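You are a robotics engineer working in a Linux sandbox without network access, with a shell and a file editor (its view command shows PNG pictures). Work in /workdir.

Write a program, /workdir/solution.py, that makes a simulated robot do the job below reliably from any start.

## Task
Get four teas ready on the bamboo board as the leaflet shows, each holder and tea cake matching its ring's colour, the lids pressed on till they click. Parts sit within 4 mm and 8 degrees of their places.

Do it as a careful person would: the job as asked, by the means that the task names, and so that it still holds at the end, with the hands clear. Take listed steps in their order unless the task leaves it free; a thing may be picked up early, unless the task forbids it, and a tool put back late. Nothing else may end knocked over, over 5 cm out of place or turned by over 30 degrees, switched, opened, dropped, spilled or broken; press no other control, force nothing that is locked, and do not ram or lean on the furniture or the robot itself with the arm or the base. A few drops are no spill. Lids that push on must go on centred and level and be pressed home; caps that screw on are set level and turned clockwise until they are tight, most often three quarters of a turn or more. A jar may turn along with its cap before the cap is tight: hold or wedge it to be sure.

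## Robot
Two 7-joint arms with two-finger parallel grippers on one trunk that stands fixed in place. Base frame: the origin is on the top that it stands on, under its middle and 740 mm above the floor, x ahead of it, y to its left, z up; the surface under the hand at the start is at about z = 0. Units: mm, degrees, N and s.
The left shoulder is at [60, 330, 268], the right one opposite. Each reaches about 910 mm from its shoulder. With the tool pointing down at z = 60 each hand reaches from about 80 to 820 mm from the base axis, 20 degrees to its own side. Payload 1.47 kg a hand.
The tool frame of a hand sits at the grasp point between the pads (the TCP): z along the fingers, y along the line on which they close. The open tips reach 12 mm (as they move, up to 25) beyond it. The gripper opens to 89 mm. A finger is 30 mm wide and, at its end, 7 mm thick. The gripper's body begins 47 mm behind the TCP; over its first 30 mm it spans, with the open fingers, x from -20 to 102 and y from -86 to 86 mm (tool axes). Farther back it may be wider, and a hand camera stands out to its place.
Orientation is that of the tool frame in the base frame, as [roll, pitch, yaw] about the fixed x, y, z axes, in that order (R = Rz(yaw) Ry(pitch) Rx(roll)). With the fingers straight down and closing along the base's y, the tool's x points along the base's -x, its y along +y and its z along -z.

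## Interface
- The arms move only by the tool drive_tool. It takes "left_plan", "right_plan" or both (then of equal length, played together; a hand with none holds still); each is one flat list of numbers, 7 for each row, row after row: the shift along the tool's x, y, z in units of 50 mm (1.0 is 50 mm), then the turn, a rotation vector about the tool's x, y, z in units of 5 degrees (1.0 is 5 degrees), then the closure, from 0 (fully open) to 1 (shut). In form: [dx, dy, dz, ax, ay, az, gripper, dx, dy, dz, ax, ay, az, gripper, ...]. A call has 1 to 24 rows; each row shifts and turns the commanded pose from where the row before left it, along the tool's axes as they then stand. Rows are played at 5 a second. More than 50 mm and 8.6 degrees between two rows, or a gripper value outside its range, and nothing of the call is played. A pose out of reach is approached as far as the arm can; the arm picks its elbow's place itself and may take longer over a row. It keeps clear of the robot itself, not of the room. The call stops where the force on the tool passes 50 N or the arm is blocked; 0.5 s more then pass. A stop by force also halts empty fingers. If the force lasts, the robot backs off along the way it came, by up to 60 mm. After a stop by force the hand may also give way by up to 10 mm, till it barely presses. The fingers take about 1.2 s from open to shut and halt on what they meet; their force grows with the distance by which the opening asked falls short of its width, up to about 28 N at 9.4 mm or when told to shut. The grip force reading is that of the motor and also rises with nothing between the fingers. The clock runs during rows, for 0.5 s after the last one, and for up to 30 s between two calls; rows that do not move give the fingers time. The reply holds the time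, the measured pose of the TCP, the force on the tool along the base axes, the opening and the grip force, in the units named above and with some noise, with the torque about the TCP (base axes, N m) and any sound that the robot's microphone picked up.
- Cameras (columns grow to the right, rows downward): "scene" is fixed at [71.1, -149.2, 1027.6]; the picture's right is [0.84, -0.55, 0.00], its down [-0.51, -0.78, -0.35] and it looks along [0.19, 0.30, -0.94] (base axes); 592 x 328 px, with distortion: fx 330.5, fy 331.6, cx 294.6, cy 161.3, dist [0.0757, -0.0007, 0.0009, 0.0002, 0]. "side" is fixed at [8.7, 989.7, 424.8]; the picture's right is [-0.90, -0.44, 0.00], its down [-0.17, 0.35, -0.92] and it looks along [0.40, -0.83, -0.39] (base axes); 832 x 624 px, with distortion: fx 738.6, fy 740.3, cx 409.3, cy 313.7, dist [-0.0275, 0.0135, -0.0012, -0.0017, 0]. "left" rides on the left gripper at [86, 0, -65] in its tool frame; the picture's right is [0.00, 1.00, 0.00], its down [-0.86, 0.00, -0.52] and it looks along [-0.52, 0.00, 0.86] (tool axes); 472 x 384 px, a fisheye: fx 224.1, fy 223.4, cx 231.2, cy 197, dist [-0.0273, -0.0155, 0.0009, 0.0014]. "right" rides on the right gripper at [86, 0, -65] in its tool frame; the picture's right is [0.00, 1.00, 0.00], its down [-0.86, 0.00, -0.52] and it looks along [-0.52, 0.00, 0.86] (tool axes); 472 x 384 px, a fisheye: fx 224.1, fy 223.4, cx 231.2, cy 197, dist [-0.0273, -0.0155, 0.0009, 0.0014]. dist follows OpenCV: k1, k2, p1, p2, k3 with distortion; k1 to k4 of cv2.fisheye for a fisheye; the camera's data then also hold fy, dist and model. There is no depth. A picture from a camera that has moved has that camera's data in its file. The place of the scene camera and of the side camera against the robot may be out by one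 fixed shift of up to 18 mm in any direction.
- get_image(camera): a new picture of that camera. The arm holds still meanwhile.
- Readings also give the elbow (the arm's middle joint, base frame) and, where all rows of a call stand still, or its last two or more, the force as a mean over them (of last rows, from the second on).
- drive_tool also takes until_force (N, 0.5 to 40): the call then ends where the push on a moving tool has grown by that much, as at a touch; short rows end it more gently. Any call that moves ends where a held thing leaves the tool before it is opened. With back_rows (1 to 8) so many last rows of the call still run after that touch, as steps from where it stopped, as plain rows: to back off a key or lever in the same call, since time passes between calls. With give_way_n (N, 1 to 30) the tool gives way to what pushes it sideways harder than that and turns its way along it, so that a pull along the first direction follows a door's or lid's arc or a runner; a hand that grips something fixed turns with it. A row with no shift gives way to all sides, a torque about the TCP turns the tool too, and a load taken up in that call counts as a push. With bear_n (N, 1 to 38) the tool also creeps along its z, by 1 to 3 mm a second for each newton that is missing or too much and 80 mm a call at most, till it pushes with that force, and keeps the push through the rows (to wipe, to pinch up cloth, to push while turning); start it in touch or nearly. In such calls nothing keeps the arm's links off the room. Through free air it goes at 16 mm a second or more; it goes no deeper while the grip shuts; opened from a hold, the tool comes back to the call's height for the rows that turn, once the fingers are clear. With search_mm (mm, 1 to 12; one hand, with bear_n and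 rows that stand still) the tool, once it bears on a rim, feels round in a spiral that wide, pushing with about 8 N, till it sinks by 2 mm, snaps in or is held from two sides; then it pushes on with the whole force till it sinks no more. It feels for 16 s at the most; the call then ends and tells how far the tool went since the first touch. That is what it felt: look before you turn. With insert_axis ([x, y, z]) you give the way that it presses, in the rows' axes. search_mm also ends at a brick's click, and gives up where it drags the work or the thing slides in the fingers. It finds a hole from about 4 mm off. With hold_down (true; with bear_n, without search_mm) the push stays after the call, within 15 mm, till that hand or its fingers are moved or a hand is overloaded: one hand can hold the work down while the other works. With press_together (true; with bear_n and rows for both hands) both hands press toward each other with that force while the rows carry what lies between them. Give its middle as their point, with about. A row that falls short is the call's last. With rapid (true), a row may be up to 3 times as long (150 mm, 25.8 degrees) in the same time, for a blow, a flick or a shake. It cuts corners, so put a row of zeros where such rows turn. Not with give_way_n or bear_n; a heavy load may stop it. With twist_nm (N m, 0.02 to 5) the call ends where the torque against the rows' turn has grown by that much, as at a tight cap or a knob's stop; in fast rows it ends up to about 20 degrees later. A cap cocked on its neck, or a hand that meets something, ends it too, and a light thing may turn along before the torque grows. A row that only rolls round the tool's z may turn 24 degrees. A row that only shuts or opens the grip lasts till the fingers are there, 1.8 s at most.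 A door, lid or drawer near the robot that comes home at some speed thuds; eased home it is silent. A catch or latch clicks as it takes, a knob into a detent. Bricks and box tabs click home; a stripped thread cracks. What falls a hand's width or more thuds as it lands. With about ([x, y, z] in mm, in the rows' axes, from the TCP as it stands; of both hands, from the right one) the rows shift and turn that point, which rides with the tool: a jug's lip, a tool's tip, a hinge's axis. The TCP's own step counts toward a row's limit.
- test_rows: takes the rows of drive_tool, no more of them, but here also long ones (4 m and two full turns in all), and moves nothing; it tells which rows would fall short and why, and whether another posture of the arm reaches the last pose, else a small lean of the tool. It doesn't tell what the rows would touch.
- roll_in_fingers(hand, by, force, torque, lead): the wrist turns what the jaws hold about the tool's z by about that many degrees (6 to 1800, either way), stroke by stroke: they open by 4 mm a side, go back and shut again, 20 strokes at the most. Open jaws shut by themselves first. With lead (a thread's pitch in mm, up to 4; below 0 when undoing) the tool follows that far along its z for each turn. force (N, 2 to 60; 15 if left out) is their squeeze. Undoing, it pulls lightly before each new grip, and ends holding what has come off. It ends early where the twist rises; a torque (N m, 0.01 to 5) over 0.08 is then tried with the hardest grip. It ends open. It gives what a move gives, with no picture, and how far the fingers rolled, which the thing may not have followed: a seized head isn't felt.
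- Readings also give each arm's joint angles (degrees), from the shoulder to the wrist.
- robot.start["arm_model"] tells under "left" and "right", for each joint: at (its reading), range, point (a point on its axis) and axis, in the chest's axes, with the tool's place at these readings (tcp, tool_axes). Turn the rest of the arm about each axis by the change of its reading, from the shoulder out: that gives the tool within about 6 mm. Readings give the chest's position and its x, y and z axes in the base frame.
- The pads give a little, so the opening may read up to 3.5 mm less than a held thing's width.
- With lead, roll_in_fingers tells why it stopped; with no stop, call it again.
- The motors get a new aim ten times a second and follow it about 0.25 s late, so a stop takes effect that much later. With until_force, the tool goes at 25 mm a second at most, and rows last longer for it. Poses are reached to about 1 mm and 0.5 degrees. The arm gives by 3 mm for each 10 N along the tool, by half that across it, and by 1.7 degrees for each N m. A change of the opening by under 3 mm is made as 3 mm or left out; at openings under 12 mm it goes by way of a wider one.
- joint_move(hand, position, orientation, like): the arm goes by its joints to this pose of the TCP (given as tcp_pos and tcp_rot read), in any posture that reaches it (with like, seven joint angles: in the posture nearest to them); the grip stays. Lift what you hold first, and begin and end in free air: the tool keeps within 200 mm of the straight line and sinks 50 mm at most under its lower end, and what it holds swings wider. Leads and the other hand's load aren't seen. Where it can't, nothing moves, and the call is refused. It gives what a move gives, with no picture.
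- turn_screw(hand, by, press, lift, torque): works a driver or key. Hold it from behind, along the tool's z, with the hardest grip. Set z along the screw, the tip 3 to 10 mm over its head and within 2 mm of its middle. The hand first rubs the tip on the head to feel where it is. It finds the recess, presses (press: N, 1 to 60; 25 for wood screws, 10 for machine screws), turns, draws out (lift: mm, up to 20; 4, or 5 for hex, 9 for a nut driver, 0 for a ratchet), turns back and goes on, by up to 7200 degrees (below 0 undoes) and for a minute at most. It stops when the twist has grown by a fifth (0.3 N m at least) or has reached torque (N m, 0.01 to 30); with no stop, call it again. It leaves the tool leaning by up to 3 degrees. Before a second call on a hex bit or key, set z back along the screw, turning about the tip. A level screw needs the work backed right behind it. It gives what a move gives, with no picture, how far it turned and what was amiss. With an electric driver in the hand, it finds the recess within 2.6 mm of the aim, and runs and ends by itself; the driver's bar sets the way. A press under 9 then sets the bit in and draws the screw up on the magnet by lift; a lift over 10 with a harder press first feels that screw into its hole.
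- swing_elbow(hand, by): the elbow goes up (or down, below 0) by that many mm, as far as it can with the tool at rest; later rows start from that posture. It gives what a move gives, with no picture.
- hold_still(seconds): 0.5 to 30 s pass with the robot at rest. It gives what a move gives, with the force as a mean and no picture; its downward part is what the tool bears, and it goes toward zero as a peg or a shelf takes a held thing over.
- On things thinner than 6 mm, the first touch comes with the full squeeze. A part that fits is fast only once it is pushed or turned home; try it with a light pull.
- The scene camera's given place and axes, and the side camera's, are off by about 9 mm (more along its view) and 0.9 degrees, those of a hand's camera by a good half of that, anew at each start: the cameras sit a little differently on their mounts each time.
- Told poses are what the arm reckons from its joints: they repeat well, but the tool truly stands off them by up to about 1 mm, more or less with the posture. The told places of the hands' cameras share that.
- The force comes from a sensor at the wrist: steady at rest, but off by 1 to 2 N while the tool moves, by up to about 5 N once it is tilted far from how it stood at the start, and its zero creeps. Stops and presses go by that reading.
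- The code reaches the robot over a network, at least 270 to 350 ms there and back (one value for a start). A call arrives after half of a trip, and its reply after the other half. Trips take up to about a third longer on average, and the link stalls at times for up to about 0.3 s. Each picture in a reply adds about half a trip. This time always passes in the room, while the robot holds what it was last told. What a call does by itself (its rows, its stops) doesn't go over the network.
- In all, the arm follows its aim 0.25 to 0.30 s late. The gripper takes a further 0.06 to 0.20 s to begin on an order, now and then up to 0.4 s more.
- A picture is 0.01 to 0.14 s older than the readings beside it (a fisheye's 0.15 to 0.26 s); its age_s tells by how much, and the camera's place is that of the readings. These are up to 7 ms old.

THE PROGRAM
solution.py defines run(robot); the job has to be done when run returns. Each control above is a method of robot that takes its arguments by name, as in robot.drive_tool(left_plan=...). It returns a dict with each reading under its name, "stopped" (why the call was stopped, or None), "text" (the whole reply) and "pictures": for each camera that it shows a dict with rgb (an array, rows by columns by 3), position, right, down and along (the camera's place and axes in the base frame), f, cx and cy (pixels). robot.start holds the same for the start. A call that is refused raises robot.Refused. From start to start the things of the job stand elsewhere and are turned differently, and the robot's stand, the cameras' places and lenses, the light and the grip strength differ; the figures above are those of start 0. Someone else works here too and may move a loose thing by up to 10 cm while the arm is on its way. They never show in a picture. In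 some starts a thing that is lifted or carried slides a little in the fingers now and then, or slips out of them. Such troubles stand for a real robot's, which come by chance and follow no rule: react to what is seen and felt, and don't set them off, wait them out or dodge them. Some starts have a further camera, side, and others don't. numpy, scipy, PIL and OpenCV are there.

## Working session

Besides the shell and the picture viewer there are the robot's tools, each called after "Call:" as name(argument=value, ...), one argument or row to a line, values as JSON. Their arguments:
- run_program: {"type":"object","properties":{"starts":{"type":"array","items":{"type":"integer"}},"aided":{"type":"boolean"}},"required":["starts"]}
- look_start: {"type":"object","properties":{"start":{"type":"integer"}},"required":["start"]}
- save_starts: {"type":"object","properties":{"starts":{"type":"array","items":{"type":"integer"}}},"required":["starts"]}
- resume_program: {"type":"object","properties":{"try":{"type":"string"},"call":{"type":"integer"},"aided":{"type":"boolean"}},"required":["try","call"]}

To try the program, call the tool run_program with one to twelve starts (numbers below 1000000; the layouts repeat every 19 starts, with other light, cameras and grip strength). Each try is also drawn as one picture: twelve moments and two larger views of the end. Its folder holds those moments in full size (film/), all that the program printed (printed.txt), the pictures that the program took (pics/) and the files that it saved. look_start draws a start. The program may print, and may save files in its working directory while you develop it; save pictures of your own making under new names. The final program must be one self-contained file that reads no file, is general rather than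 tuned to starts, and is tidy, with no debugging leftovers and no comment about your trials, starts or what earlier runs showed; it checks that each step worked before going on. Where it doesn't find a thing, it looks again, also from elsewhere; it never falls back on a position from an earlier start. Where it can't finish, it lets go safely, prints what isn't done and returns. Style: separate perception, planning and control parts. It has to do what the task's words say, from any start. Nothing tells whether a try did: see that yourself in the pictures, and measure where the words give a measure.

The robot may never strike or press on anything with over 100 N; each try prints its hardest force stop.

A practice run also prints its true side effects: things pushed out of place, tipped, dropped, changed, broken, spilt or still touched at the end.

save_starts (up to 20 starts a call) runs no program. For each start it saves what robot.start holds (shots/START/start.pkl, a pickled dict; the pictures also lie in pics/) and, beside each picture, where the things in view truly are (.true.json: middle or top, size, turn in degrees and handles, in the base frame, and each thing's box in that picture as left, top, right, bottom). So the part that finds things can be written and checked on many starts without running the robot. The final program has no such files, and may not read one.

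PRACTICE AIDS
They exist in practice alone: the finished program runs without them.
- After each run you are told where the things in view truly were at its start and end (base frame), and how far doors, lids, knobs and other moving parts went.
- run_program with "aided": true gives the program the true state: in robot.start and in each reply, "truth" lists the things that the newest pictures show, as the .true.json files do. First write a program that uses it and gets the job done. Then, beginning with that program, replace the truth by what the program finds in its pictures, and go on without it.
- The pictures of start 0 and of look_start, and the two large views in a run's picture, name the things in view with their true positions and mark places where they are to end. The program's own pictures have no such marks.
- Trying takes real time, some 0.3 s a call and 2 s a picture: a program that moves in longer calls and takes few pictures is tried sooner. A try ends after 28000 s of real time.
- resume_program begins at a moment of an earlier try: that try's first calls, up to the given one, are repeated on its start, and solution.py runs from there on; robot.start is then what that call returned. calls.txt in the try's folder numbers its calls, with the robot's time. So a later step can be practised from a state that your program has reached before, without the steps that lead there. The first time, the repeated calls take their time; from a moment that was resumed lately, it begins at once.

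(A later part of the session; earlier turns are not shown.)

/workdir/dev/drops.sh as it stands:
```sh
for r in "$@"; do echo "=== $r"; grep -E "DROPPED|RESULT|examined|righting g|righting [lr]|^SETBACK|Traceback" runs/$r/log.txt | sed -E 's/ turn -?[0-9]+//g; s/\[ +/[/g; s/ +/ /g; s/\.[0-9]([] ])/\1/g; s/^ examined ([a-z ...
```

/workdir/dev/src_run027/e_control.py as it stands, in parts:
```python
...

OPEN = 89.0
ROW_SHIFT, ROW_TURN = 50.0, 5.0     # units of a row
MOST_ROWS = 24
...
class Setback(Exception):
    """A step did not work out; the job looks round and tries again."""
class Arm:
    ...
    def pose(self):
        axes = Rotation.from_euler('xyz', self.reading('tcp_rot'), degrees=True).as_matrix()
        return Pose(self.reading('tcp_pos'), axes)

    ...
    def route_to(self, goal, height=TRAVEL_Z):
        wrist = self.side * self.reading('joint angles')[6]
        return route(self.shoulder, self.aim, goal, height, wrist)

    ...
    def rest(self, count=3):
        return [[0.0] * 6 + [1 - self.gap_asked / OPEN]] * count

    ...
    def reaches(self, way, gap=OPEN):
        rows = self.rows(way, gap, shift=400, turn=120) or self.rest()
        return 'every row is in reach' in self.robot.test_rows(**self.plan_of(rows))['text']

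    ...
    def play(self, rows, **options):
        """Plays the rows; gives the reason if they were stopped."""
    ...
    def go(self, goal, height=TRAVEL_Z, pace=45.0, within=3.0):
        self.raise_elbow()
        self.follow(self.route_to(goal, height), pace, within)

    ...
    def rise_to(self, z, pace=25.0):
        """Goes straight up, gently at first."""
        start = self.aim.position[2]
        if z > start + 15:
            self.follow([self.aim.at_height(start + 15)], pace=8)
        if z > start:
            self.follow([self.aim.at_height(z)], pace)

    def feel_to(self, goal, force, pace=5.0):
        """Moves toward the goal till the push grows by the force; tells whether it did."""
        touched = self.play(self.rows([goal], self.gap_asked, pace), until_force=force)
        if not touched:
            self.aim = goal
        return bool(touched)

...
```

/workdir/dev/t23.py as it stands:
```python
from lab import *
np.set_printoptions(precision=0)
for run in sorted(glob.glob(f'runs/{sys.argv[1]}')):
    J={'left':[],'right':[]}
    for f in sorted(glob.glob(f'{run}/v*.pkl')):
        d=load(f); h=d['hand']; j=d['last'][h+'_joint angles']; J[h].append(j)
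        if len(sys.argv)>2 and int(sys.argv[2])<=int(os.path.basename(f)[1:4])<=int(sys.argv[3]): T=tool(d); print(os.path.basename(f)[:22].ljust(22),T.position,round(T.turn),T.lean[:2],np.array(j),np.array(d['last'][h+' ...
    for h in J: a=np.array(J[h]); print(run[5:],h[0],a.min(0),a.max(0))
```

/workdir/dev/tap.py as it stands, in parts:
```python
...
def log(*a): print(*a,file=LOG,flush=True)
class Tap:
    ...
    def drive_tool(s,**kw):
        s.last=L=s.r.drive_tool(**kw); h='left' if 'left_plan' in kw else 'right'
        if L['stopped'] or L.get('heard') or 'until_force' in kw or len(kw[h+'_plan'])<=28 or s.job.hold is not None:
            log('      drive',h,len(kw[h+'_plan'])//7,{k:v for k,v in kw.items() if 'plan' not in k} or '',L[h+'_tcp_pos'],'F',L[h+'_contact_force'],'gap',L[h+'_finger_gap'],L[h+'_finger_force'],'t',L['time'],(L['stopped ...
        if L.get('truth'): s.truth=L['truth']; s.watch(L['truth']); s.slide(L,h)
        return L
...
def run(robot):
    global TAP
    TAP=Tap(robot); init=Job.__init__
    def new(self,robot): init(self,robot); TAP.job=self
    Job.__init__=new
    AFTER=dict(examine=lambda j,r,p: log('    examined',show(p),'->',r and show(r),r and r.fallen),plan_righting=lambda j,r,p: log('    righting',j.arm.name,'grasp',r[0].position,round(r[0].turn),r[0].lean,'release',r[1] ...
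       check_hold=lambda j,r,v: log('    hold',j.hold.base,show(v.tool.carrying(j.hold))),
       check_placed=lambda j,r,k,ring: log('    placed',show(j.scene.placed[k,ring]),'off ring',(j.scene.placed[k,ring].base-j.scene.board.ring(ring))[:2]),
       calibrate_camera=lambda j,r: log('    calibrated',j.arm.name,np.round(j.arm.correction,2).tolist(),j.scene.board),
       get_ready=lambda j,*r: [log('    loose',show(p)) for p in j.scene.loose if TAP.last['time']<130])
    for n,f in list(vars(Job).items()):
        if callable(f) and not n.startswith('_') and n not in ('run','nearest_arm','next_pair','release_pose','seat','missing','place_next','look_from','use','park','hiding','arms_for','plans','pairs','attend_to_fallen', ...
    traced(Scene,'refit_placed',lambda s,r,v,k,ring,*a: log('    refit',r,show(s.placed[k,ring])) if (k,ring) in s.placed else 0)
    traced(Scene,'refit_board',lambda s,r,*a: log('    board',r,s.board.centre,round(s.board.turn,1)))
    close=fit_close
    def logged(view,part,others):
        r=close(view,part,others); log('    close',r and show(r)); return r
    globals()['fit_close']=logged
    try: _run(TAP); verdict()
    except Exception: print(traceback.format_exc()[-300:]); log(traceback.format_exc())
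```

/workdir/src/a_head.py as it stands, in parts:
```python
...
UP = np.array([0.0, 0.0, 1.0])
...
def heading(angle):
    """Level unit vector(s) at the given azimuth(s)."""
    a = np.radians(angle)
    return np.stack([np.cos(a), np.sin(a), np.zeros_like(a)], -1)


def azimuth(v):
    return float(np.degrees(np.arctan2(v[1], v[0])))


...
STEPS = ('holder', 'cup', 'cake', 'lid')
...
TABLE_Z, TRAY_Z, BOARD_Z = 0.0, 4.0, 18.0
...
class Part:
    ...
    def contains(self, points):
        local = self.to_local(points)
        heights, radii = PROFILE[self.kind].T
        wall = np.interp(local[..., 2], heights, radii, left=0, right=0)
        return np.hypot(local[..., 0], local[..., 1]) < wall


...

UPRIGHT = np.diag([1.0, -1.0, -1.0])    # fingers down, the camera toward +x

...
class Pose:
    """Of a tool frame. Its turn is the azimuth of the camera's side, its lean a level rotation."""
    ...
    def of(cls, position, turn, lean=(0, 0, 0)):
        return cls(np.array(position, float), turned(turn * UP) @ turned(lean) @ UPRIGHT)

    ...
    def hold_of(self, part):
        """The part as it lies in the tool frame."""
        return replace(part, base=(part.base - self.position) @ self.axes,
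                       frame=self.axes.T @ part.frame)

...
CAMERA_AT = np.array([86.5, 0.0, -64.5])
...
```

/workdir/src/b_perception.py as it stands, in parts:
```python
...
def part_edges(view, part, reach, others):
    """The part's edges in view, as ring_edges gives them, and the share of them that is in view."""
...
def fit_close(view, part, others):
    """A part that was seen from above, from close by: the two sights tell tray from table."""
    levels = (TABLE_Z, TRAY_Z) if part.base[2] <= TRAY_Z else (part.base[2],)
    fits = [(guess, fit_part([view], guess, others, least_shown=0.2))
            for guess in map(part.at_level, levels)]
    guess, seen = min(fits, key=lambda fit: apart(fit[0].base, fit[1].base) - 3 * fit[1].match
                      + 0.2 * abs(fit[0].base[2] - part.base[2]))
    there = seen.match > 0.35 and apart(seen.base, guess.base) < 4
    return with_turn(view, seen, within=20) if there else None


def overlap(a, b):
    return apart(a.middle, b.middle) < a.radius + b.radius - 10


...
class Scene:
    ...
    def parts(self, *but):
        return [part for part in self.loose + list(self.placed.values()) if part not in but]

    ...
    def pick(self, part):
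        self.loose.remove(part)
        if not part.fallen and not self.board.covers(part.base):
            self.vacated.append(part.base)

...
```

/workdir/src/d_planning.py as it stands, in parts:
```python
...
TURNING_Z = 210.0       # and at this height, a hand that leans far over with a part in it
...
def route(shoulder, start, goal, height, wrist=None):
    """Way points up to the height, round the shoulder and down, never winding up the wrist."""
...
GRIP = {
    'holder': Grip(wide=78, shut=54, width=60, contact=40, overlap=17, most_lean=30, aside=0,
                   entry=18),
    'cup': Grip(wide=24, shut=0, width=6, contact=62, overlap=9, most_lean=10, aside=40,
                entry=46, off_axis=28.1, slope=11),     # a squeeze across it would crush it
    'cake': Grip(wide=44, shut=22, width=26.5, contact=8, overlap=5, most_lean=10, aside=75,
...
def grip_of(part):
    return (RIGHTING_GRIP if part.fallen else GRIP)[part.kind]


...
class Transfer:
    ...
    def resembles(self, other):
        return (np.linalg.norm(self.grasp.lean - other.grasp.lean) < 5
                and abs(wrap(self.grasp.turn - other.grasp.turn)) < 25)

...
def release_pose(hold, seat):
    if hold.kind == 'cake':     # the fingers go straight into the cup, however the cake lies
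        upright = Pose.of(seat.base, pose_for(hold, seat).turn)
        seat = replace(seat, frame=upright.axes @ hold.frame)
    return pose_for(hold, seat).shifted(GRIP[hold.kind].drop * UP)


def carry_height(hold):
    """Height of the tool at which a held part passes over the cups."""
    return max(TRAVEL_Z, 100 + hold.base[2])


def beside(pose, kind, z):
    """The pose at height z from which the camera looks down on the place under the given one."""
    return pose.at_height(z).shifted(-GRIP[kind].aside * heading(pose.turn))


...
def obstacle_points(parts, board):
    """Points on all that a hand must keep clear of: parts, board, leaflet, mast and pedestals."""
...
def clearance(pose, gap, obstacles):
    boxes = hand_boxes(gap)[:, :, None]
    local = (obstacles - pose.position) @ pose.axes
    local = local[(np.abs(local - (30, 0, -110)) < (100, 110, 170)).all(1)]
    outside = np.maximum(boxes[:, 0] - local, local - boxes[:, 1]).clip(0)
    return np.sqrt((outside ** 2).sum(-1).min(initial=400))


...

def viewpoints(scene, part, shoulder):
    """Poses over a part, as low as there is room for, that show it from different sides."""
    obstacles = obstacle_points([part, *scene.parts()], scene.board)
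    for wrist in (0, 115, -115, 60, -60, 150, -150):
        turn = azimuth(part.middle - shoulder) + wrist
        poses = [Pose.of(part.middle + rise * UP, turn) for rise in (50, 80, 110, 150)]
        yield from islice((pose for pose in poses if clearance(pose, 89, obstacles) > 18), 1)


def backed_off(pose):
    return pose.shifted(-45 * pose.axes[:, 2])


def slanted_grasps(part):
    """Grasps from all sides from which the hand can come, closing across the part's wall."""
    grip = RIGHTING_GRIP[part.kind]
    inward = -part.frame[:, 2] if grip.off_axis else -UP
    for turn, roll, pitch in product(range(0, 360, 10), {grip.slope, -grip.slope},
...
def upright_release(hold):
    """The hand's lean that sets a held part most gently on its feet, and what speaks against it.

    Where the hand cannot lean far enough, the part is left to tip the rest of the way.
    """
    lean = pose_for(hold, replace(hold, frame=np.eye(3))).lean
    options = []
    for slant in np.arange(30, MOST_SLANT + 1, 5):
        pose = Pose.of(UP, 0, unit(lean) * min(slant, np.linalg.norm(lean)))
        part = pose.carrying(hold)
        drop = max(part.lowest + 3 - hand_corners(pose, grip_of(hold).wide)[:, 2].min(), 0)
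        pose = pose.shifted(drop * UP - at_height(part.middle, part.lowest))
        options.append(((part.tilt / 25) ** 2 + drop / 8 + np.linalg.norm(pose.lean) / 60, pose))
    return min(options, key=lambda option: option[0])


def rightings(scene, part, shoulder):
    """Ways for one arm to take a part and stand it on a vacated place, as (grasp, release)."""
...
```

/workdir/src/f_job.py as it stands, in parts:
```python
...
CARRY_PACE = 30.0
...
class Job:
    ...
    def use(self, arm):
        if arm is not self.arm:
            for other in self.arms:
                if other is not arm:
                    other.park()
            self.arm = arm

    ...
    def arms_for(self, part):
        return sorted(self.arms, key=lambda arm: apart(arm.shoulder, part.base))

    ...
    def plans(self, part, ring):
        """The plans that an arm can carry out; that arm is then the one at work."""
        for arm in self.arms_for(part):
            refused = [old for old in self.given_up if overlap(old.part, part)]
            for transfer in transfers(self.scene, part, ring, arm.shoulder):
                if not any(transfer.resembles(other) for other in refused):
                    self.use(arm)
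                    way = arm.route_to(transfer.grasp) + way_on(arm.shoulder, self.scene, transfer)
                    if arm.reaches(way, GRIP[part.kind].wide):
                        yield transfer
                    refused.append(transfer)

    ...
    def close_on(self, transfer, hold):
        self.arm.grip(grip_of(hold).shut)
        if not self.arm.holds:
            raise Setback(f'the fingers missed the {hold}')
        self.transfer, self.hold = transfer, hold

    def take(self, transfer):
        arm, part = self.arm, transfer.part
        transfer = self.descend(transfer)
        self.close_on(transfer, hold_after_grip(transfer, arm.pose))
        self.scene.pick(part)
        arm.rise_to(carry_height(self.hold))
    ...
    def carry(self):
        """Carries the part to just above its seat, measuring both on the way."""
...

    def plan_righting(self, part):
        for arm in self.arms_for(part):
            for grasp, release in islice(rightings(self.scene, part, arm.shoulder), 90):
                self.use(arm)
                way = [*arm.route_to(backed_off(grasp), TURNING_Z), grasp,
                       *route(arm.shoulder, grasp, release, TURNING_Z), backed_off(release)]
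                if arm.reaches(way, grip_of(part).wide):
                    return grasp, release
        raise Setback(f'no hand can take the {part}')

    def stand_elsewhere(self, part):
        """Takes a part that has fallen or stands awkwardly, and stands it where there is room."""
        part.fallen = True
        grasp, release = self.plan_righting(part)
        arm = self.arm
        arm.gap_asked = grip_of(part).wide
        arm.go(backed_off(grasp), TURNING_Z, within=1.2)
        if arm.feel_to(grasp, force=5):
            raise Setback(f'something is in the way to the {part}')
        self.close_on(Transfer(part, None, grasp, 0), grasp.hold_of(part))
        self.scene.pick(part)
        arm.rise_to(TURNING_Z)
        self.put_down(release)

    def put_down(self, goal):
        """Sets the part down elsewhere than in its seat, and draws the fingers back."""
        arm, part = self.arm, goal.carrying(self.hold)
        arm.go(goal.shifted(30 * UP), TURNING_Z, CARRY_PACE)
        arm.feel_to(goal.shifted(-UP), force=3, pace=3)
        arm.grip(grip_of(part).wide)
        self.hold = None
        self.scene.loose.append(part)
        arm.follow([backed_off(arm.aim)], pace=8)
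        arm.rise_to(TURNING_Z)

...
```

```bash
cd /workdir && python3 - <<'EOF'
def sub(f, a, b, n=1):
    s=open(f).read(); assert s.count(a)>=1, (f,a); assert n!=1 or s.count(a)==1, ('dup',f,a); open(f,'w').write(s.replace(a,b))
P='src/b_perception.py'; J='src/f_job.py'; D='src/d_planning.py'
sub(P,'''    levels = (TABLE_Z, TRAY_Z) if part.base[2] <= TRAY_Z else (part.base[2],)
''','''    if part_edges(view, part, 1.5, others)[3] < 0.25:
        return part     # it is hidden from here
    levels = (TABLE_Z, TRAY_Z) if part.base[2] <= TRAY_Z else (part.base[2],)
''')
s=open(D).read()
a=s.index('def viewpoints('); b=s.index('def backed_off(')
s=s[:a]+'''def viewpoints(scene, part, shoulder):
    """Poses by a part, as low as there is room for, that show it from different sides."""
    obstacles = obstacle_points([part, *scene.parts()], scene.board)

    def suits(pose):
        sight = np.linspace(pose.position + pose.axes @ CAMERA_AT, part.middle, 40)
        return (clearance(pose, OPEN, obstacles) > 18
                and not any(other.contains(sight).any() for other in scene.parts(part)))

    for wrist in (0, 115, -115, 60, -60, 150, -150):
        turn = azimuth(part.middle - shoulder) + wrist
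        poses = [Pose.of(part.middle + back * heading(turn) + rise * UP, turn)
                 for back, rise in ((35, 45), (35, 80), (0, 80), (0, 120), (-40, 150))]
        yield from islice(filter(suits, poses), 1)


'''+s[b:]
open(D,'w').write(s)
sub(D,"options.append(((part.tilt / 25) ** 2 + drop / 8 + np.linalg.norm(pose.lean) / 60, pose))",
"""cost = part.tilt / 20 + (part.tilt / 35) ** 4 + drop / 8 + np.linalg.norm(pose.lean) / 60
        options.append((cost, pose))""")
sub('src/e_control.py',"OPEN = 89.0\n","")
sub('src/a_head.py',"UPRIGHT = np.diag","OPEN = 89.0     # the gripper's widest\nUPRIGHT = np.diag")
sub(D,'''        return (np.linalg.norm(self.grasp.lean - other.grasp.lean) < 5
''','''        return (overlap(self.part, other.part)
                and np.linalg.norm(self.grasp.lean - other.grasp.lean) < 5
''')
sub(J,"            refused = [old for old in self.given_up if overlap(old.part, part)]\n","            refused = list(self.given_up)\n")
sub(J,"                if not any(transfer.resembles(other) for other in refused):","                if not any(map(transfer.resembles, refused)):")
sub(J,'''        self.transfer, self.hold = transfer, hold

    def take(self, transfer):
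        arm, part = self.arm, transfer.part
''','''        self.transfer, self.hold = transfer, hold
        self.given_up.pop()

    def take(self, transfer):
        arm, part = self.arm, transfer.part
        self.given_up.append(transfer)  # unless it comes to a grip
''')
s=open(J).read()
a=s.index('    def plan_righting('); b=s.index('    def put_down(')
s=s[:a]+'''    def plan_righting(self, part):
        for arm in self.arms_for(part):
            for grasp, release in islice(rightings(self.scene, part, arm.shoulder), 90):
                transfer = Transfer(part, None, grasp, 0)
                if not any(map(transfer.resembles, self.given_up)):
                    self.use(arm)
                    way = [*arm.route_to(backed_off(grasp), TURNING_Z), grasp,
                           *route(arm.shoulder, grasp, release, TURNING_Z), backed_off(release)]
                    if arm.reaches(way, grip_of(part).wide):
                        return transfer, release
        raise Setback(f'no hand can take the {part}')

    def stand_elsewhere(self, part):
        """Takes a part that has fallen or stands awkwardly, and stands it where there is room."""
        part.fallen = True
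        transfer, release = self.plan_righting(part)
        arm, grasp = self.arm, transfer.grasp
        self.given_up.append(transfer)  # unless it comes to a grip
        arm.gap_asked = grip_of(part).wide
        arm.go(backed_off(grasp), TURNING_Z, within=1.2)
        if arm.feel_to(grasp, force=5):
            raise Setback(f'something is in the way to the {part}')
        self.close_on(transfer, grasp.hold_of(part))
        self.scene.pick(part)
        arm.rise_to(TURNING_Z)
        self.put_down(release)

'''+s[b:]
open(J,'w').write(s)
T='dev/tap.py'
sub(T,"plan_righting=lambda j,r,p: log(","plan_righting=lambda j,r,p: (r:=(r[0].grasp,r[1])) and log(")
sub(T,"        s.last=L=s.r.drive_tool(**kw);","        if s.last['time']>globals().get('TIME_CAP',1e9): raise RuntimeError('time cap')\n        s.last=L=s.r.drive_tool(**kw);")
EOF
cat > dev/e11.py <<'EOF'
# the whole job, with parts dropped on the way
TIME_CAP=2600; SEED=0
_whole=run
def run(robot):
    rng=np.random.default_rng(int(abs(robot.start['left_tcp_pos'][0])*10)+SEED)
    when={k:int(rng.integers(0,4)) for k in STEPS}; count=Counter(); carry=Job.carry
    def dropping(job):
        kind,arm=job.hold.kind,job.arm; count[kind]+=1
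        if count[kind]-1!=when[kind]: return carry(job)
        h=carry_height(job.hold); goal=beside(job.release_pose(),kind,h)
        rows=arm.rows(arm.route_to(goal,h),arm.gap_asked,CARRY_PACE)
        cut=int(rng.integers(1,max(len(rows),2)))
        for r in rows[cut:]: r[6]=1-GRIP[kind].wide/OPEN
        arm.gap_asked=GRIP[kind].wide
        arm.play(rows[:cut+3]+arm.rest()); log('DROPPED',job.hold,arm.pose.position)
        raise Setback(f'DROPPED {job.hold}')
    Job.carry=dropping
    _whole(robot)
EOF
sed -i 's/|^SETBACK|/|^SETBACK|SETBACK in (place_next|recover|approach|take|set_down|carry) |/' dev/drops.sh
python3 dev/build.py e11 tap; awk 'length>100{print FILENAME": "FNR}' src/*.py
```

```text
(no output)
```

Call:
run_program(
  starts=[1,5,6,9,10,11,13,14],
  aided=true,
)

```text
start 1: the program ran to its end; ended at 1606 s after 654 calls; force stops 0; side effects: none; picture: runs/029_start1/film.png
truly, at the start (base frame, mm): bamboo cup board middle [272.0, 39.0, 9.0], turned -94.0 degrees; blue cup holder middle [196.0, 397.0, 25.0], turned 121.0 degrees; white guest cup middle [452.0, 415.0, 41.0], turned -130.0 degrees; blue tea cake middle [380.0, -260.0, 14.0], turned 0.0 degrees; green cup holder middle [231.0, 260.0, 25.0], turned -75.0 degrees; white guest cup middle [452.0, 265.0, 41.0], turned -50.0 degrees; green tea cake middle [300.0, -260.0, 14.0], turned 0.0 degrees; yellow cup holder middle [231.0, -180.0, 25.0], turned 75.0 degrees; white guest cup middle [452.0, -185.0, 41.0], turned -130.0 degrees; yellow tea cake middle [300.0, 340.0, 14.0], turned 0.0 degrees; red cup holder middle [231.0, -340.0, 25.0], turned -75.0 degrees; white guest cup middle [452.0, -335.0, 41.0], turned -50.0 degrees; red tea cake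 middle [380.0, 340.0, 14.0], turned 0.0 degrees; white cup lid middle [340.0, 428.0, 13.0], turned 0.0 degrees; white cup lid middle [340.0, 252.0, 13.0], turned 0.0 degrees; white cup lid middle [340.0, -172.0, 13.0], turned 0.0 degrees
truly, at the end (base frame, mm): bamboo cup board middle [272.0, 39.0, 9.0], turned -94.0 degrees; blue cup holder middle [215.0, -25.0, 29.0], turned -93.0 degrees; white guest cup middle [223.0, 99.0, 49.0], turned 161.0 degrees; blue tea cake middle [215.0, -12.0, 28.0], turned 52.0 degrees; green cup holder middle [328.0, 79.0, 29.0], turned -95.0 degrees; white guest cup middle [329.0, 90.0, 49.0], turned -92.0 degrees; green tea cake middle [293.0, 31.0, 28.0], turned 28.0 degrees; yellow cup holder middle [319.0, -31.0, 29.0], turned -94.0 degrees; white guest cup middle [320.0, -19.0, 49.0], turned 145.0 degrees; yellow tea cake middle [319.0, -19.0, 28.0], turned -48.0 degrees; red cup holder middle [223.0, 88.0, 29.0], turned -95.0 degrees; white guest cup middle [214.0, -12.0, 49.0], turned 19.0 degrees; red tea cake middle [223.0, 99.0, 28.0], turned -50.0 degrees; white cup lid middle [340.0, 428.0, 13.0], turned 0.0 degrees; white cup lid middle [340.0, 252.0, 13.0], turned 0.0 degrees; white cup lid middle [339.0, -172.0, 13.0], turned 0.0 degrees
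Setback: DROPPED yellow holder.
Setback: DROPPED white cup.
Setback: DROPPED green cake.
Setback: no hand can take the green cake.
Setback: no hand can take the green cake.
Setback: no hand can take the green cake.
Setback: no hand can take the green cake.
Setback: no hand can take the green cake.
Setback: no hand can take the green cake.
Setback: no hand can take the green cake.
Setback: no hand can take the green cake.
Setback: no hand can take the green cake.
Not done: the cake at the green ring.
Not done: the lid at the green ring.
Not done: the lid at the yellow ring.
Not done: the lid at the red ring.
Not done: the lid at the blue ring.
VERDICT holder 1.3/-1 1.5/0 1.5/-1 0.6/1 | cup 1.7 1.5 1.2 2.5 | cake -- 1.8 1.2 1.7 | lid -- -- -- --

start 5: the program ran to its end; ended at 1551 s after 712 calls; force stops 0; side effects: none; picture: runs/029_start5/film.png
truly, at the start (base frame, mm): bamboo cup board middle [292.0, 39.0, 9.0], turned -87.0 degrees; blue cup holder middle [231.0, 420.0, 25.0], turned 75.0 degrees; white guest cup middle [452.0, 415.0, 41.0], turned -130.0 degrees; blue tea cake middle [380.0, -260.0, 14.0], turned 0.0 degrees; green cup holder middle [36.0, 177.0, 21.0], turned -118.0 degrees; white guest cup middle [452.0, 265.0, 41.0], turned -50.0 degrees; green tea cake middle [300.0, -260.0, 14.0], turned 0.0 degrees; yellow cup holder middle [231.0, -180.0, 25.0], turned 75.0 degrees; white guest cup middle [452.0, -185.0, 41.0], turned -130.0 degrees; yellow tea cake middle [300.0, 340.0, 14.0], turned 0.0 degrees; red cup holder middle [231.0, -340.0, 25.0], turned -75.0 degrees; white guest cup middle [452.0, -335.0, 41.0], turned -50.0 degrees; red tea cake middle [380.0, 340.0, 14.0], turned 0.0 degrees; white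 cup lid middle [340.0, 428.0, 13.0], turned 0.0 degrees; white cup lid middle [340.0, 252.0, 13.0], turned 0.0 degrees; white cup lid middle [340.0, -172.0, 13.0], turned 0.0 degrees
truly, at the end (base frame, mm): bamboo cup board middle [292.0, 39.0, 9.0], turned -87.0 degrees; blue cup holder middle [245.0, -33.0, 29.0], turned -86.0 degrees; white guest cup middle [341.0, 95.0, 49.0], turned -178.0 degrees; blue tea cake middle [241.0, -21.0, 28.0], turned 53.0 degrees; green cup holder middle [343.0, 84.0, 29.0], turned -86.0 degrees; white guest cup middle [237.0, 93.0, 49.0], turned -89.0 degrees; green tea cake middle [302.0, -144.0, 14.0], turned 2.0 degrees; yellow cup holder middle [348.0, -25.0, 29.0], turned -87.0 degrees; white guest cup middle [347.0, -12.0, 49.0], turned -89.0 degrees; yellow tea cake middle [346.0, -13.0, 28.0], turned -48.0 degrees; red cup holder middle [238.0, 81.0, 29.0], turned -86.0 degrees; white guest cup middle [242.0, -20.0, 49.0], turned 11.0 degrees; red tea cake middle [236.0, 91.0, 28.0], turned -49.0 degrees; white cup lid middle [340.0, 428.0, 13.0], turned 0.0 degrees; white cup lid middle [336.0, 259.0, 13.0], turned 1.0 degrees; white cup lid middle [358.0, -184.0, 13.0], turned 0.0 degrees
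Setback: the left arm fell short.
Setback: DROPPED blue holder.
Setback: DROPPED white cup.
Setback: DROPPED green cake.
Setback: something is in the way to the green cake.
Setback: something is in the way to the green cake.
Setback: something is in the way to the green cake.
Setback: something is in the way to the green cake.
Setback: something is in the way to the green cake.
Setback: something is in the way to the green cake.
Setback: something is in the way to the green cake.
Setback: something is in the way to the green cake.
Not done: the cake at the green ring.
Not done: the lid at the green ring.
Not done: the lid at the yellow ring.
Not done: the lid at the red ring.
Not done: the lid at the blue ring.
VERDICT holder 2.0/1 1.3/0 0.8/1 1.8/1 | cup 2.6 2.2 0.8 1.1 | cake -- 1.5 1.7 2.4 | lid -- -- -- --

start 6: the program ran to its end; ended at 1782 s after 751 calls; force stops 0; side effects: none; picture: runs/029_start6/film.png
truly, at the start (base frame, mm): bamboo cup board middle [278.0, 49.0, 9.0], turned -90.0 degrees; blue cup holder middle [218.0, 429.0, 25.0], turned 30.0 degrees; white guest cup middle [452.0, 415.0, 41.0], turned -130.0 degrees; blue tea cake middle [380.0, -260.0, 14.0], turned 0.0 degrees; green cup holder middle [206.0, 251.0, 25.0], turned 107.0 degrees; white guest cup middle [452.0, 265.0, 41.0], turned -50.0 degrees; green tea cake middle [300.0, -260.0, 14.0], turned 0.0 degrees; yellow cup holder middle [231.0, -180.0, 25.0], turned 75.0 degrees; white guest cup middle [452.0, -185.0, 41.0], turned -130.0 degrees; yellow tea cake middle [300.0, 340.0, 14.0], turned 0.0 degrees; red cup holder middle [231.0, -340.0, 25.0], turned -75.0 degrees; white guest cup middle [452.0, -335.0, 41.0], turned -50.0 degrees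; red tea cake middle [380.0, 340.0, 14.0], turned 0.0 degrees; white cup lid middle [340.0, 428.0, 13.0], turned 0.0 degrees; white cup lid middle [340.0, 252.0, 13.0], turned 0.0 degrees; white cup lid middle [340.0, -172.0, 13.0], turned 0.0 degrees
truly, at the end (base frame, mm): bamboo cup board middle [278.0, 49.0, 9.0], turned -90.0 degrees; blue cup holder middle [226.0, -19.0, 29.0], turned -90.0 degrees; white guest cup middle [227.0, 105.0, 49.0], turned -176.0 degrees; blue tea cake middle [224.0, -7.0, 28.0], turned 53.0 degrees; green cup holder middle [330.0, 93.0, 29.0], turned -87.0 degrees; white guest cup middle [328.0, 104.0, 49.0], turned -81.0 degrees; green tea cake middle [328.0, 104.0, 28.0], turned 26.0 degrees; yellow cup holder middle [330.0, -18.0, 29.0], turned -91.0 degrees; white guest cup middle [328.0, -5.0, 49.0], turned -100.0 degrees; yellow tea cake middle [328.0, -6.0, 28.0], turned -28.0 degrees; red cup holder middle [226.0, 94.0, 29.0], turned -90.0 degrees; white guest cup middle [225.0, -7.0, 49.0], turned 20.0 degrees; red tea cake middle [226.0, 106.0, 28.0], turned -51.0 degrees; white cup lid middle [340.0, 428.0, 13.0], turned 0.0 degrees; white cup lid middle [340.0, 252.0, 13.0], turned 0.0 degrees; white cup lid middle [387.0, -73.0, 23.0], turned 76.0 degrees
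Setback: DROPPED blue holder.
Setback: DROPPED white cup.
Setback: DROPPED yellow cake.
Setback: DROPPED white lid.
Setback: something is in the way to the white lid.
Setback: something is in the way to the white lid.
Setback: something is in the way to the white lid.
Setback: something is in the way to the white lid.
Setback: something is in the way to the white lid.
Setback: something is in the way to the white lid.
Setback: something is in the way to the white lid.
Setback: something is in the way to the white lid.
Not done: the lid at the green ring.
Not done: the lid at the yellow ring.
Not done: the lid at the red ring.
Not done: the lid at the blue ring.
VERDICT holder 0.6/3 1.0/-1 1.0/0 0.0/0 | cup 2.2 2.8 1.0 1.0 | cake 2.2 2.2 1.0 2.0 | lid -- -- -- --

start 9: the program ran to its end; ended at 2070 s after 1031 calls; force stops 0; side effects: none; picture: runs/029_start9/film.png
truly, at the start (base frame, mm): bamboo cup board middle [284.0, 36.0, 9.0], turned -90.0 degrees; blue cup holder middle [173.0, 367.0, 25.0], turned 120.0 degrees; white guest cup middle [428.0, 419.0, 41.0], turned -129.0 degrees; blue tea cake middle [373.0, -258.0, 14.0], turned 1.0 degrees; green cup holder middle [172.0, 240.0, 25.0], turned -114.0 degrees; white guest cup middle [432.0, 269.0, 41.0], turned -49.0 degrees; green tea cake middle [293.0, -260.0, 14.0], turned 1.0 degrees; yellow cup holder middle [222.0, -182.0, 25.0], turned 76.0 degrees; white guest cup middle [443.0, -181.0, 41.0], turned -129.0 degrees; yellow tea cake middle [278.0, 340.0, 14.0], turned 1.0 degrees; red cup holder middle [226.0, -341.0, 25.0], turned -74.0 degrees; white guest cup middle [447.0, -331.0, 41.0], turned -49.0 degrees; red tea cake middle [358.0, 342.0, 14.0], turned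 1.0 degrees; white cup lid middle [316.0, 429.0, 13.0], turned 1.0 degrees; white cup lid middle [320.0, 253.0, 13.0], turned 1.0 degrees; white cup lid middle [331.0, -171.0, 13.0], turned 1.0 degrees
truly, at the end (base frame, mm): bamboo cup board middle [284.0, 36.0, 9.0], turned -90.0 degrees; blue cup holder middle [231.0, -33.0, 29.0], turned -90.0 degrees; white guest cup middle [231.0, 93.0, 49.0], turned 163.0 degrees; blue tea cake middle [230.0, -20.0, 28.0], turned 55.0 degrees; green cup holder middle [333.0, 80.0, 29.0], turned -94.0 degrees; white guest cup middle [335.0, 92.0, 49.0], turned -115.0 degrees; green tea cake middle [335.0, 93.0, 28.0], turned 29.0 degrees; yellow cup holder middle [334.0, -33.0, 29.0], turned -92.0 degrees; white guest cup middle [335.0, -21.0, 49.0], turned -110.0 degrees; yellow tea cake middle [336.0, -20.0, 28.0], turned -24.0 degrees; red cup holder middle [232.0, 81.0, 29.0], turned -91.0 degrees; white guest cup middle [230.0, -20.0, 49.0], turned 21.0 degrees; red tea cake middle [231.0, 92.0, 28.0], turned -94.0 degrees; white cup lid middle [231.0, 93.0, 91.0], turned -69.0 degrees; white cup lid middle [335.0, 92.0, 91.0], turned -108.0 degrees; white cup lid middle [335.0, -21.0, 91.0], turned 101.0 degrees
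Setback: DROPPED blue holder.
Setback: DROPPED white cup.
Setback: DROPPED red cake.
Setback: no hand can take the red cake.
Setback: no hand can take the red cake.
Setback: no hand can take the red cake.
Setback: no hand can take the red cake.
Setback: no hand can take the red cake.
Setback: no hand can take the red cake.
Setback: DROPPED white lid.
All four teas are ready.
VERDICT holder 2.2/-4 1.9/-2 1.0/-1 1.4/0 | cup 1.0 1.4 1.4 2.0 | cake 1.4 0.0 1.0 2.0 | lid 1.0 1.4 1.4 --

start 10: the program ran to its end; ended at 1647 s after 824 calls; force stops 0; side effects: none; picture: runs/029_start10/film.png
truly, at the start (base frame, mm): bamboo cup board middle [282.0, 48.0, 9.0], turned -89.0 degrees; blue cup holder middle [215.0, 404.0, 25.0], turned 57.0 degrees; white guest cup middle [449.0, 421.0, 41.0], turned -130.0 degrees; blue tea cake middle [373.0, -253.0, 14.0], turned 0.0 degrees; green cup holder middle [216.0, 288.0, 25.0], turned 28.0 degrees; white guest cup middle [448.0, 271.0, 41.0], turned -50.0 degrees; green tea cake middle [293.0, -253.0, 14.0], turned 0.0 degrees; yellow cup holder middle [224.0, -173.0, 25.0], turned 75.0 degrees; white guest cup middle [445.0, -179.0, 41.0], turned -130.0 degrees; yellow tea cake middle [296.0, 347.0, 14.0], turned 0.0 degrees; red cup holder middle [223.0, -332.0, 25.0], turned -75.0 degrees; white guest cup middle [444.0, -329.0, 41.0], turned -50.0 degrees; red tea cake middle [376.0, 347.0, 14.0], turned 0.0 degrees; white cup lid middle [337.0, 435.0, 13.0], turned 0.0 degrees; white cup lid middle [336.0, 259.0, 13.0], turned 0.0 degrees; white cup lid middle [333.0, -165.0, 13.0], turned 0.0 degrees
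truly, at the end (base frame, mm): bamboo cup board middle [282.0, 48.0, 9.0], turned -89.0 degrees; blue cup holder middle [230.0, -21.0, 29.0], turned -87.0 degrees; white guest cup middle [227.0, 104.0, 49.0], turned 163.0 degrees; blue tea cake middle [230.0, -10.0, 28.0], turned 51.0 degrees; green cup holder middle [333.0, 94.0, 29.0], turned -87.0 degrees; white guest cup middle [332.0, 106.0, 49.0], turned -80.0 degrees; green tea cake middle [331.0, 106.0, 28.0], turned 31.0 degrees; yellow cup holder middle [333.0, -19.0, 29.0], turned -90.0 degrees; white guest cup middle [335.0, -7.0, 49.0], turned -112.0 degrees; yellow tea cake middle [335.0, -9.0, 28.0], turned -50.0 degrees; red cup holder middle [229.0, 92.0, 29.0], turned -90.0 degrees; white guest cup middle [231.0, -9.0, 49.0], turned 177.0 degrees; red tea cake middle [226.0, 104.0, 28.0], turned 155.0 degrees; white cup lid middle [227.0, 104.0, 91.0], turned -70.0 degrees; white cup lid middle [332.0, 106.0, 91.0], turned -120.0 degrees; white cup lid middle [335.0, -7.0, 91.0], turned 100.0 degrees
Setback: the blue holder is not where it was.
Setback: DROPPED red holder.
Setback: DROPPED white cup.
Setback: DROPPED red cake.
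Setback: no hand can take the red cake.
Setback: DROPPED white lid.
All four teas are ready.
VERDICT holder 1.3/2 2.0/-1 0.9/-1 1.6/2 | cup 1.5 0.1 2.2 0.1 | cake 2.3 1.9 3.2 1.5 | lid 1.5 0.1 2.2 --

start 11: the program ran to its end; ended at 2601 s after 1009 calls; force stops 0; side effects: none; picture: runs/029_start11/film.png
truly, at the start (base frame, mm): bamboo cup board middle [295.0, 90.0, 9.0], turned -90.0 degrees; blue cup holder middle [212.0, 483.0, 25.0], turned 0.0 degrees; white guest cup middle [438.0, 471.0, 41.0], turned -130.0 degrees; blue tea cake middle [372.0, -205.0, 14.0], turned 0.0 degrees; green cup holder middle [192.0, 293.0, 25.0], turned -137.0 degrees; white guest cup middle [439.0, 321.0, 41.0], turned -50.0 degrees; green tea cake middle [292.0, -206.0, 14.0], turned 1.0 degrees; yellow cup holder middle [222.0, -127.0, 25.0], turned 75.0 degrees; white guest cup middle [443.0, -129.0, 41.0], turned -130.0 degrees; yellow tea cake middle [287.0, 394.0, 14.0], turned 0.0 degrees; red cup holder middle [224.0, -286.0, 25.0], turned -75.0 degrees; white guest cup middle [444.0, -279.0, 41.0], turned -50.0 degrees; red tea cake middle [367.0, 395.0, 14.0], turned 0.0 degrees; white cup lid middle [326.0, 483.0, 13.0], turned 0.0 degrees; white cup lid middle [327.0, 307.0, 13.0], turned 0.0 degrees; white cup lid middle [331.0, -117.0, 13.0], turned 0.0 degrees
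truly, at the end (base frame, mm): bamboo cup board middle [295.0, 90.0, 9.0], turned -90.0 degrees; blue cup holder middle [243.0, 22.0, 29.0], turned -92.0 degrees; white guest cup middle [244.0, 146.0, 49.0], turned 159.0 degrees; blue tea cake middle [372.0, -205.0, 14.0], turned 0.0 degrees; green cup holder middle [347.0, 134.0, 29.0], turned -93.0 degrees; white guest cup middle [349.0, 147.0, 49.0], turned -78.0 degrees; green tea cake middle [292.0, -206.0, 14.0], turned 0.0 degrees; yellow cup holder middle [347.0, 21.0, 29.0], turned -91.0 degrees; white guest cup middle [346.0, 34.0, 49.0], turned -102.0 degrees; yellow tea cake middle [287.0, 394.0, 14.0], turned 0.0 degrees; red cup holder middle [244.0, 135.0, 29.0], turned -90.0 degrees; white guest cup middle [-59.0, -74.0, 28.0], turned 142.0 degrees; red tea cake middle [367.0, 395.0, 14.0], turned 0.0 degrees; white cup lid middle [326.0, 483.0, 13.0], turned 0.0 degrees; white cup lid middle [327.0, 307.0, 13.0], turned 0.0 degrees; white cup lid middle [331.0, -117.0, 13.0], turned 0.0 degrees
Setback: DROPPED yellow holder.
Setback: DROPPED white cup.
Setback: a cup is not to be seen.
Setback: a cup is not to be seen.
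Setback: a cup is not to be seen.
 **options)
                                       ^^^^^^^^^^
  File "solution.py", line 1986, in drive_tool
    if s.last['time']>globals().get('TIME_CAP',1e9): raise RuntimeError('time cap')
                                                     ^^^^^^^^^^^^^^^^^^^^^^^^^^^^^^
RuntimeError: time cap

start 13: the program ran to its end; ended at 648 s after 340 calls; force stops 0; side effects: tea cup yellow is still touched; picture: runs/029_start13/film.png
truly, at the start (base frame, mm): bamboo cup board middle [280.0, 37.0, 9.0], turned -92.0 degrees; blue cup holder middle [191.0, 417.0, 25.0], turned 8.0 degrees; white guest cup middle [433.0, 419.0, 41.0], turned -129.0 degrees; blue tea cake middle [374.0, -257.0, 14.0], turned 1.0 degrees; green cup holder middle [215.0, 273.0, 25.0], turned -101.0 degrees; white guest cup middle [436.0, 269.0, 41.0], turned -49.0 degrees; green tea cake middle [294.0, -259.0, 14.0], turned 1.0 degrees; yellow cup holder middle [224.0, -181.0, 25.0], turned 76.0 degrees; white guest cup middle [445.0, -181.0, 41.0], turned -129.0 degrees; yellow tea cake middle [282.0, 341.0, 14.0], turned 1.0 degrees; red cup holder middle [227.0, -340.0, 25.0], turned -74.0 degrees; white guest cup middle [448.0, -331.0, 41.0], turned -49.0 degrees; red tea cake middle [362.0, 343.0, 14.0], turned 1.0 degrees; white cup lid middle [320.0, 430.0, 13.0], turned 1.0 degrees; white cup lid middle [324.0, 254.0, 13.0], turned 1.0 degrees; white cup lid middle [332.0, -170.0, 13.0], turned 1.0 degrees
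truly, at the end (base frame, mm): bamboo cup board middle [280.0, 37.0, 9.0], turned -92.0 degrees; blue cup holder middle [226.0, -29.0, 29.0], turned -93.0 degrees; white guest cup middle [433.0, 419.0, 41.0], turned -129.0 degrees; blue tea cake middle [374.0, -257.0, 14.0], turned 1.0 degrees; green cup holder middle [333.0, 78.0, 29.0], turned -93.0 degrees; white guest cup middle [436.0, 269.0, 41.0], turned -49.0 degrees; green tea cake middle [294.0, -259.0, 14.0], turned 1.0 degrees; yellow cup holder middle [328.0, -32.0, 29.0], turned -93.0 degrees; white guest cup middle [304.0, -132.0, 59.0], turned 139.0 degrees; yellow tea cake middle [282.0, 341.0, 14.0], turned 1.0 degrees; red cup holder middle [229.0, 83.0, 29.0], turned -92.0 degrees; white guest cup middle [448.0, -331.0, 41.0], turned -49.0 degrees; red tea cake middle [362.0, 343.0, 14.0], turned 1.0 degrees; white cup lid middle [320.0, 430.0, 13.0], turned 1.0 degrees; white cup lid middle [324.0, 254.0, 13.0], turned 1.0 degrees; white cup lid middle [337.0, -173.0, 13.0], turned 1.0 degrees
Setback: DROPPED green holder.
Setback: DROPPED white cup.
Setback: the right arm fell short.
Setback: the right arm fell short.
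Setback: the right arm fell short.
Setback: the right arm fell short.
Setback: the right arm fell short.
Setback: the right arm fell short.
Setback: the right arm fell short.
Setback: the right arm fell short.
The hand could not be taken away: the right arm fell short.
Not done: the cup at the green ring.
Not done: the cup at the yellow ring.
Not done: the cup at the red ring.
Not done: the cup at the blue ring.
Not done: the cake at the green ring.
Not done: the cake at the yellow ring.
Not done: the cake at the red ring.
Not done: the cake at the blue ring.
Not done: the lid at the green ring.
Not done: the lid at the yellow ring.
Not done: the lid at the red ring.
Not done: the lid at the blue ring.
VERDICT holder 1.2/-1 1.6/-1 0.6/0 0.6/-1 | cup -- -- -- -- | cake -- -- -- -- | lid -- -- -- --

start 14: the program ran to its end; ended at 1803 s after 880 calls; force stops 0; side effects: none; picture: runs/029_start14/film.png
truly, at the start (base frame, mm): bamboo cup board middle [295.0, 40.0, 9.0], turned -90.0 degrees; blue cup holder middle [231.0, 412.0, 25.0], turned 75.0 degrees; white guest cup middle [452.0, 407.0, 41.0], turned -130.0 degrees; blue tea cake middle [378.0, -268.0, 14.0], turned 0.0 degrees; green cup holder middle [236.0, 220.0, 25.0], turned -5.0 degrees; white guest cup middle [451.0, 257.0, 41.0], turned -50.0 degrees; green tea cake middle [298.0, -268.0, 14.0], turned 0.0 degrees; yellow cup holder middle [230.0, -188.0, 25.0], turned 75.0 degrees; white guest cup middle [451.0, -193.0, 41.0], turned -130.0 degrees; yellow tea cake middle [299.0, 332.0, 14.0], turned 0.0 degrees; red cup holder middle [229.0, -347.0, 25.0], turned -75.0 degrees; white guest cup middle [450.0, -343.0, 41.0], turned -50.0 degrees; red tea cake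 middle [379.0, 332.0, 14.0], turned 0.0 degrees; white cup lid middle [340.0, 420.0, 13.0], turned 0.0 degrees; white cup lid middle [339.0, 244.0, 13.0], turned 0.0 degrees; white cup lid middle [339.0, -180.0, 13.0], turned 0.0 degrees
truly, at the end (base frame, mm): bamboo cup board middle [295.0, 40.0, 9.0], turned -90.0 degrees; blue cup holder middle [243.0, -29.0, 29.0], turned -90.0 degrees; white guest cup middle [243.0, 98.0, 49.0], turned 164.0 degrees; blue tea cake middle [243.0, -16.0, 28.0], turned 52.0 degrees; green cup holder middle [348.0, 84.0, 29.0], turned -90.0 degrees; white guest cup middle [347.0, 96.0, 49.0], turned -70.0 degrees; green tea cake middle [347.0, 96.0, 28.0], turned 51.0 degrees; yellow cup holder middle [346.0, -29.0, 29.0], turned -91.0 degrees; white guest cup middle [243.0, -16.0, 49.0], turned -149.0 degrees; yellow tea cake middle [346.0, -17.0, 28.0], turned -44.0 degrees; red cup holder middle [243.0, 85.0, 29.0], turned -91.0 degrees; white guest cup middle [346.0, -16.0, 49.0], turned 2.0 degrees; red tea cake middle [242.0, 97.0, 28.0], turned -164.0 degrees; white cup lid middle [243.0, 98.0, 91.0], turned -71.0 degrees; white cup lid middle [347.0, 96.0, 91.0], turned 122.0 degrees; white cup lid middle [346.0, -16.0, 91.0], turned 100.0 degrees
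Setback: the blue holder is not where it was.
Setback: DROPPED blue holder.
Setback: DROPPED white cup.
Setback: DROPPED red cake.
Setback: DROPPED white lid.
All four teas are ready.
VERDICT holder 1.0/0 1.3/-1 1.0/-1 1.0/0 | cup 0.0 1.0 2.0 0.0 | cake 0.0 1.4 1.4 0.0 | lid 0.0 1.0 2.0 --
```

```bash
cd /workdir; grep -n -B12 -A14 "SETBACK in .*fell short" runs/029_start13/log.txt | head -34 | cut -c1-230; echo; grep -n -B7 -A12 "SETBACK in .*fell short" runs/029_start5/log.txt | head -24 | cut -c1-200; python3 dev/t23.py 029_start5 12 20 | cut -c1-150
```

```text
324-  follow_up cup t=546.0
325-      pic 76 [329.1, -115.4, 112.9] [-0.4 -0.1  0.1]
326-      pic 77 [270.1, -122.2, 113.4] [-0.3  0.2 -0.2]
327-      pic 78 [309.5, -171.6, 113.2] [-0.5  0.5 -0.1]
328-    examined white cup [ 326.1 -109.9   34.8] turn 136 tilt 93.8 match 0.64 err [-1.5 -4.4 -5.6] tilt 90 -> white cup [ 328.7 -105.7   38.1] turn -43 tilt 90.8 match 0.72 err [ 0.5  0.4 -0.5] tilt 90 True
329-    stand_elsewhere white cup t=570.7
330-    righting right grasp [ 262.  -159.7   67.9] 16 [ 54.7 -18.1   0. ] release [ 226.4 -159.5   88.6] 0 [-12.5  49.3   0. ] tilt 0 low 4
331-      drive right 9 {'until_force': 5} [262.2, -160.0, 68.5] F [0.1, 0.0, -0.3] gap 24.4 0.0 t 590.7  
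332-      drive right 3  [261.9, -160.7, 68.7] F [-0.3, 0.1, 0.4] gap 5.7 25.6 t 592.7  
333-      MOVED white cup lid [ 337. -173.   13.] tilt 0 by 6
334-      drive right 5  [262.0, -159.8, 83.2] F [-0.3, -0.2, -0.1] gap 5.7 25.9 t 594.6  
335-      drive right 9  [261.9, -159.6, 88.6] F [-0.1, 0.1, -0.3] gap 5.7 25.7 t 595.6  
336:   SETBACK in stand_elsewhere the right arm fell short
337:   SETBACK in follow_up the right arm fell short
338:   SETBACK in recover the right arm fell short
339-recover t=595.6
340-      drive right 3  [262.1, -159.6, 88.6] F [-0.1, 0.0, -0.2] gap 5.7 26.2 t 597.0  
341-      drive right 5  [262.1, -159.6, 89.4] F [-0.2, 0.0, -0.4] gap 5.7 25.7 t 598.0  
342-      drive right 4  [262.1, -159.6, 89.4] F [-0.3, 0.0, -0.3] gap 5.7 25.4 t 599.1  
343-      drive right 4  [262.1, -159.6, 89.4] F [-0.2, -0.1, -0.3] gap 5.7 25.7 t 600.1  
344-      drive right 4  [262.1, -159.6, 89.4] F [-0.2, -0.2, -0.4] gap 5.7 25.3 t 601.1  
345-      drive right 11  [262.1, -159.6, 89.4] F [-0.2, -0.1, -0.4] gap 5.7 25.4 t 602.2  
346:   SETBACK in recover the right arm fell short
347-recover t=602.2
348-      drive right 3  [262.1, -159.6, 89.4] F [-0.1, 0.1, -0.4] gap 5.7 25.8 t 603.6  
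349-      drive right 5  [262.1, -159.6, 89.4] F [-0.1, -0.1, -0.4] gap 5.7 25.8 t 604.6  
350-      drive right 4  [262.1, -159.6, 89.4] F [-0.2, -0.1, -0.5] gap 5.7 25.6 t 605.7  
351-      drive right 4  [262.1, -159.6, 89.4] F [-0.3, -0.1, -0.5] gap 5.7 25.6 t 606.7  
352-      drive right 4  [262.1, -159.6, 89.4] F [-0.2, 0.0, -0.3] gap 5.7 25.5 t 607.8  
353-      drive right 11  [262.1, -159.6, 89.4] F [-0.2, -0.1, -0.4] gap 5.7 25.5 t 608.8  
354:   SETBACK in recover the right arm fell short
355-recover t=608.8
356-      drive right 3  [262.1, -159.6, 89.4] F [-0.1, -0.2, -0.3] gap 5.7 26.0 t 610.2  
357-      drive right 5  [262.1, -159.6, 89.4] F [-0.3, -0.2, -0.5] gap 5.7 25.8 t 611.2  

40-  descend t=103.4
41-      drive left 15 {'until_force': 4} [41.0, 185.6, 78.9] F [0.0, 0.2, 0.0] gap 78.0 0.0 t 109.6  
42-      drive left 3  [41.1, 185.6, 78.9] F [-0.1, 0.1, 0.2] gap 78.0 0.1 t 111.1  
43-      pic 14 [41.1, 185.6, 78.9] [-0.   1.  -0.5]
44-    close green holder [ 41.7 187.6   0. ] turn -118 tilt 0.0 match 0.83 err [ 0.1 -0.   0. ] tilt 0 dturn -0.4
45-      drive left 7 {'until_force': 4} [41.0, 185.5, 76.8] F [-0.1, 0.0, 0.0] gap 78.0 0.0 t 113.1  
46-      drive left 3  [41.0, 185.4, 76.9] F [-0.1, -0.3, 0.1] gap 78.0 0.0 t 114.6  
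47:   SETBACK in descend the left arm fell short
48:   SETBACK in take the left arm fell short
49-recover t=114.6
50-      drive left 3  [41.0, 185.4, 76.9] F [-0.4, 0.0, 0.1] gap 78.0 0.0 t 116.0  
51-      pic 15 [40.8, 186.0, 209.8] [ 0.2  0.9 -0.4]
52-    loose white cup [ 452.2 -335.     4. ] turn 0 tilt 0.0 match 0.85 err [ 0.2  0.  -0.1] tilt 0
53-    loose white cup [ 452.3 -184.3    4. ] turn 0 tilt 0.0 match 0.79 err [ 0.3  0.7 -0.1] tilt 0
54-    loose yellow holder [ 228.1 -192.3    4. ] turn 76 tilt 0.0 match 0.95 err [ 0.2 -0.7  0. ] tilt 0 dturn 0.6
55-    loose red holder [ 228.3 -328.5    4. ] turn -75 tilt 0.0 match 0.78 err [ 0.4 -0.1 -0. ] tilt 0 dturn 0.3
56-    loose white lid [ 339.7 -172.2    4. ] turn 0 tilt 0.0 match 1.00 err [-0.3 -0.2  0.2] tilt 0
57-    loose white lid [ 339.9 -348.3    4. ] turn 0 tilt 0.0 match 1.00
58-    loose green cake [ 299.8 -260.2    4. ] turn 0 tilt 0.0 match 1.00 err [-0.2 -0.2 -0.2] tilt 0
59-    loose blue cake [ 379.7 -260.1    4. ] turn 0 tilt 0.0 match 1.00 err [-0.3 -0.1 -0.2] tilt 0
60-    loose green holder [ 41.9 187.1   0. ] turn -118 tilt 0.0 match 0.92 err [ 0.3 -0.5  0. ] tilt 0 dturn -0.3
v012_left_survey.pkl   [229. 208. 222.] 0 [ 0. -0.] [  9. -62.  20. 160.  18.  81.  16.] [-174.  348.  451.]
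v013_left_approach.pkl [ 41. 185. 152.] -100 [-0. 10.] [ 77. -65.  20. 171.  16.  83. -19.] [-12. 565. 435.]
v014_left_descend.pkl  [ 41. 186.  79.] -100 [-0. 10.] [ 82. -56.  24. 181.  21.  65. -17.] [  7. 541. 471.]
v015_left_recover.pkl  [ 41. 186. 210.] -100 [-0. 10.] [ 76. -66.  16. 162.  11.  92. -19.] [-11. 566. 435.]
v016_left_approach.pkl [ 40. 184. 150.] -130 [ 0. 20.] [ 86. -53.  24. 167.   8.  81. -35.] [ 23. 534. 482.]
v017_left_descend.pkl  [ 40. 185.  80.] -130 [ 0. 20.] [ 86. -43.  29. 175.  12.  63. -32.] [ 23. 493. 515.]
v018_left_descend.pkl  [ 40. 186.  49.] -130 [ 0. 20.] [ 84. -34.  31. 177.  12.  53. -30.] [ 20. 456. 535.]
v019_left_take.pkl     [ 40. 185. 150.] -130 [ 0. 20.] [ 86. -54.  24. 168.   8.  81. -35.] [ 24. 535. 481.]
v020_left_carry.pkl    [342.  95. 150.] -97 [ 0. 20.] [ 71.  -4. -22. 134. -18.  64. -38.] [ 88. 310. 564.]
029_start5 l [ -64. -116.  -82.  131.  -82.   23. -109.] [ 86.   5.  43. 181.  31. 115. 136.]
029_start5 r [ -29. -116.  -86.  121.  -86.   23. -139.] [ 80.  13.  65. 181.  43. 116. 148.]
```

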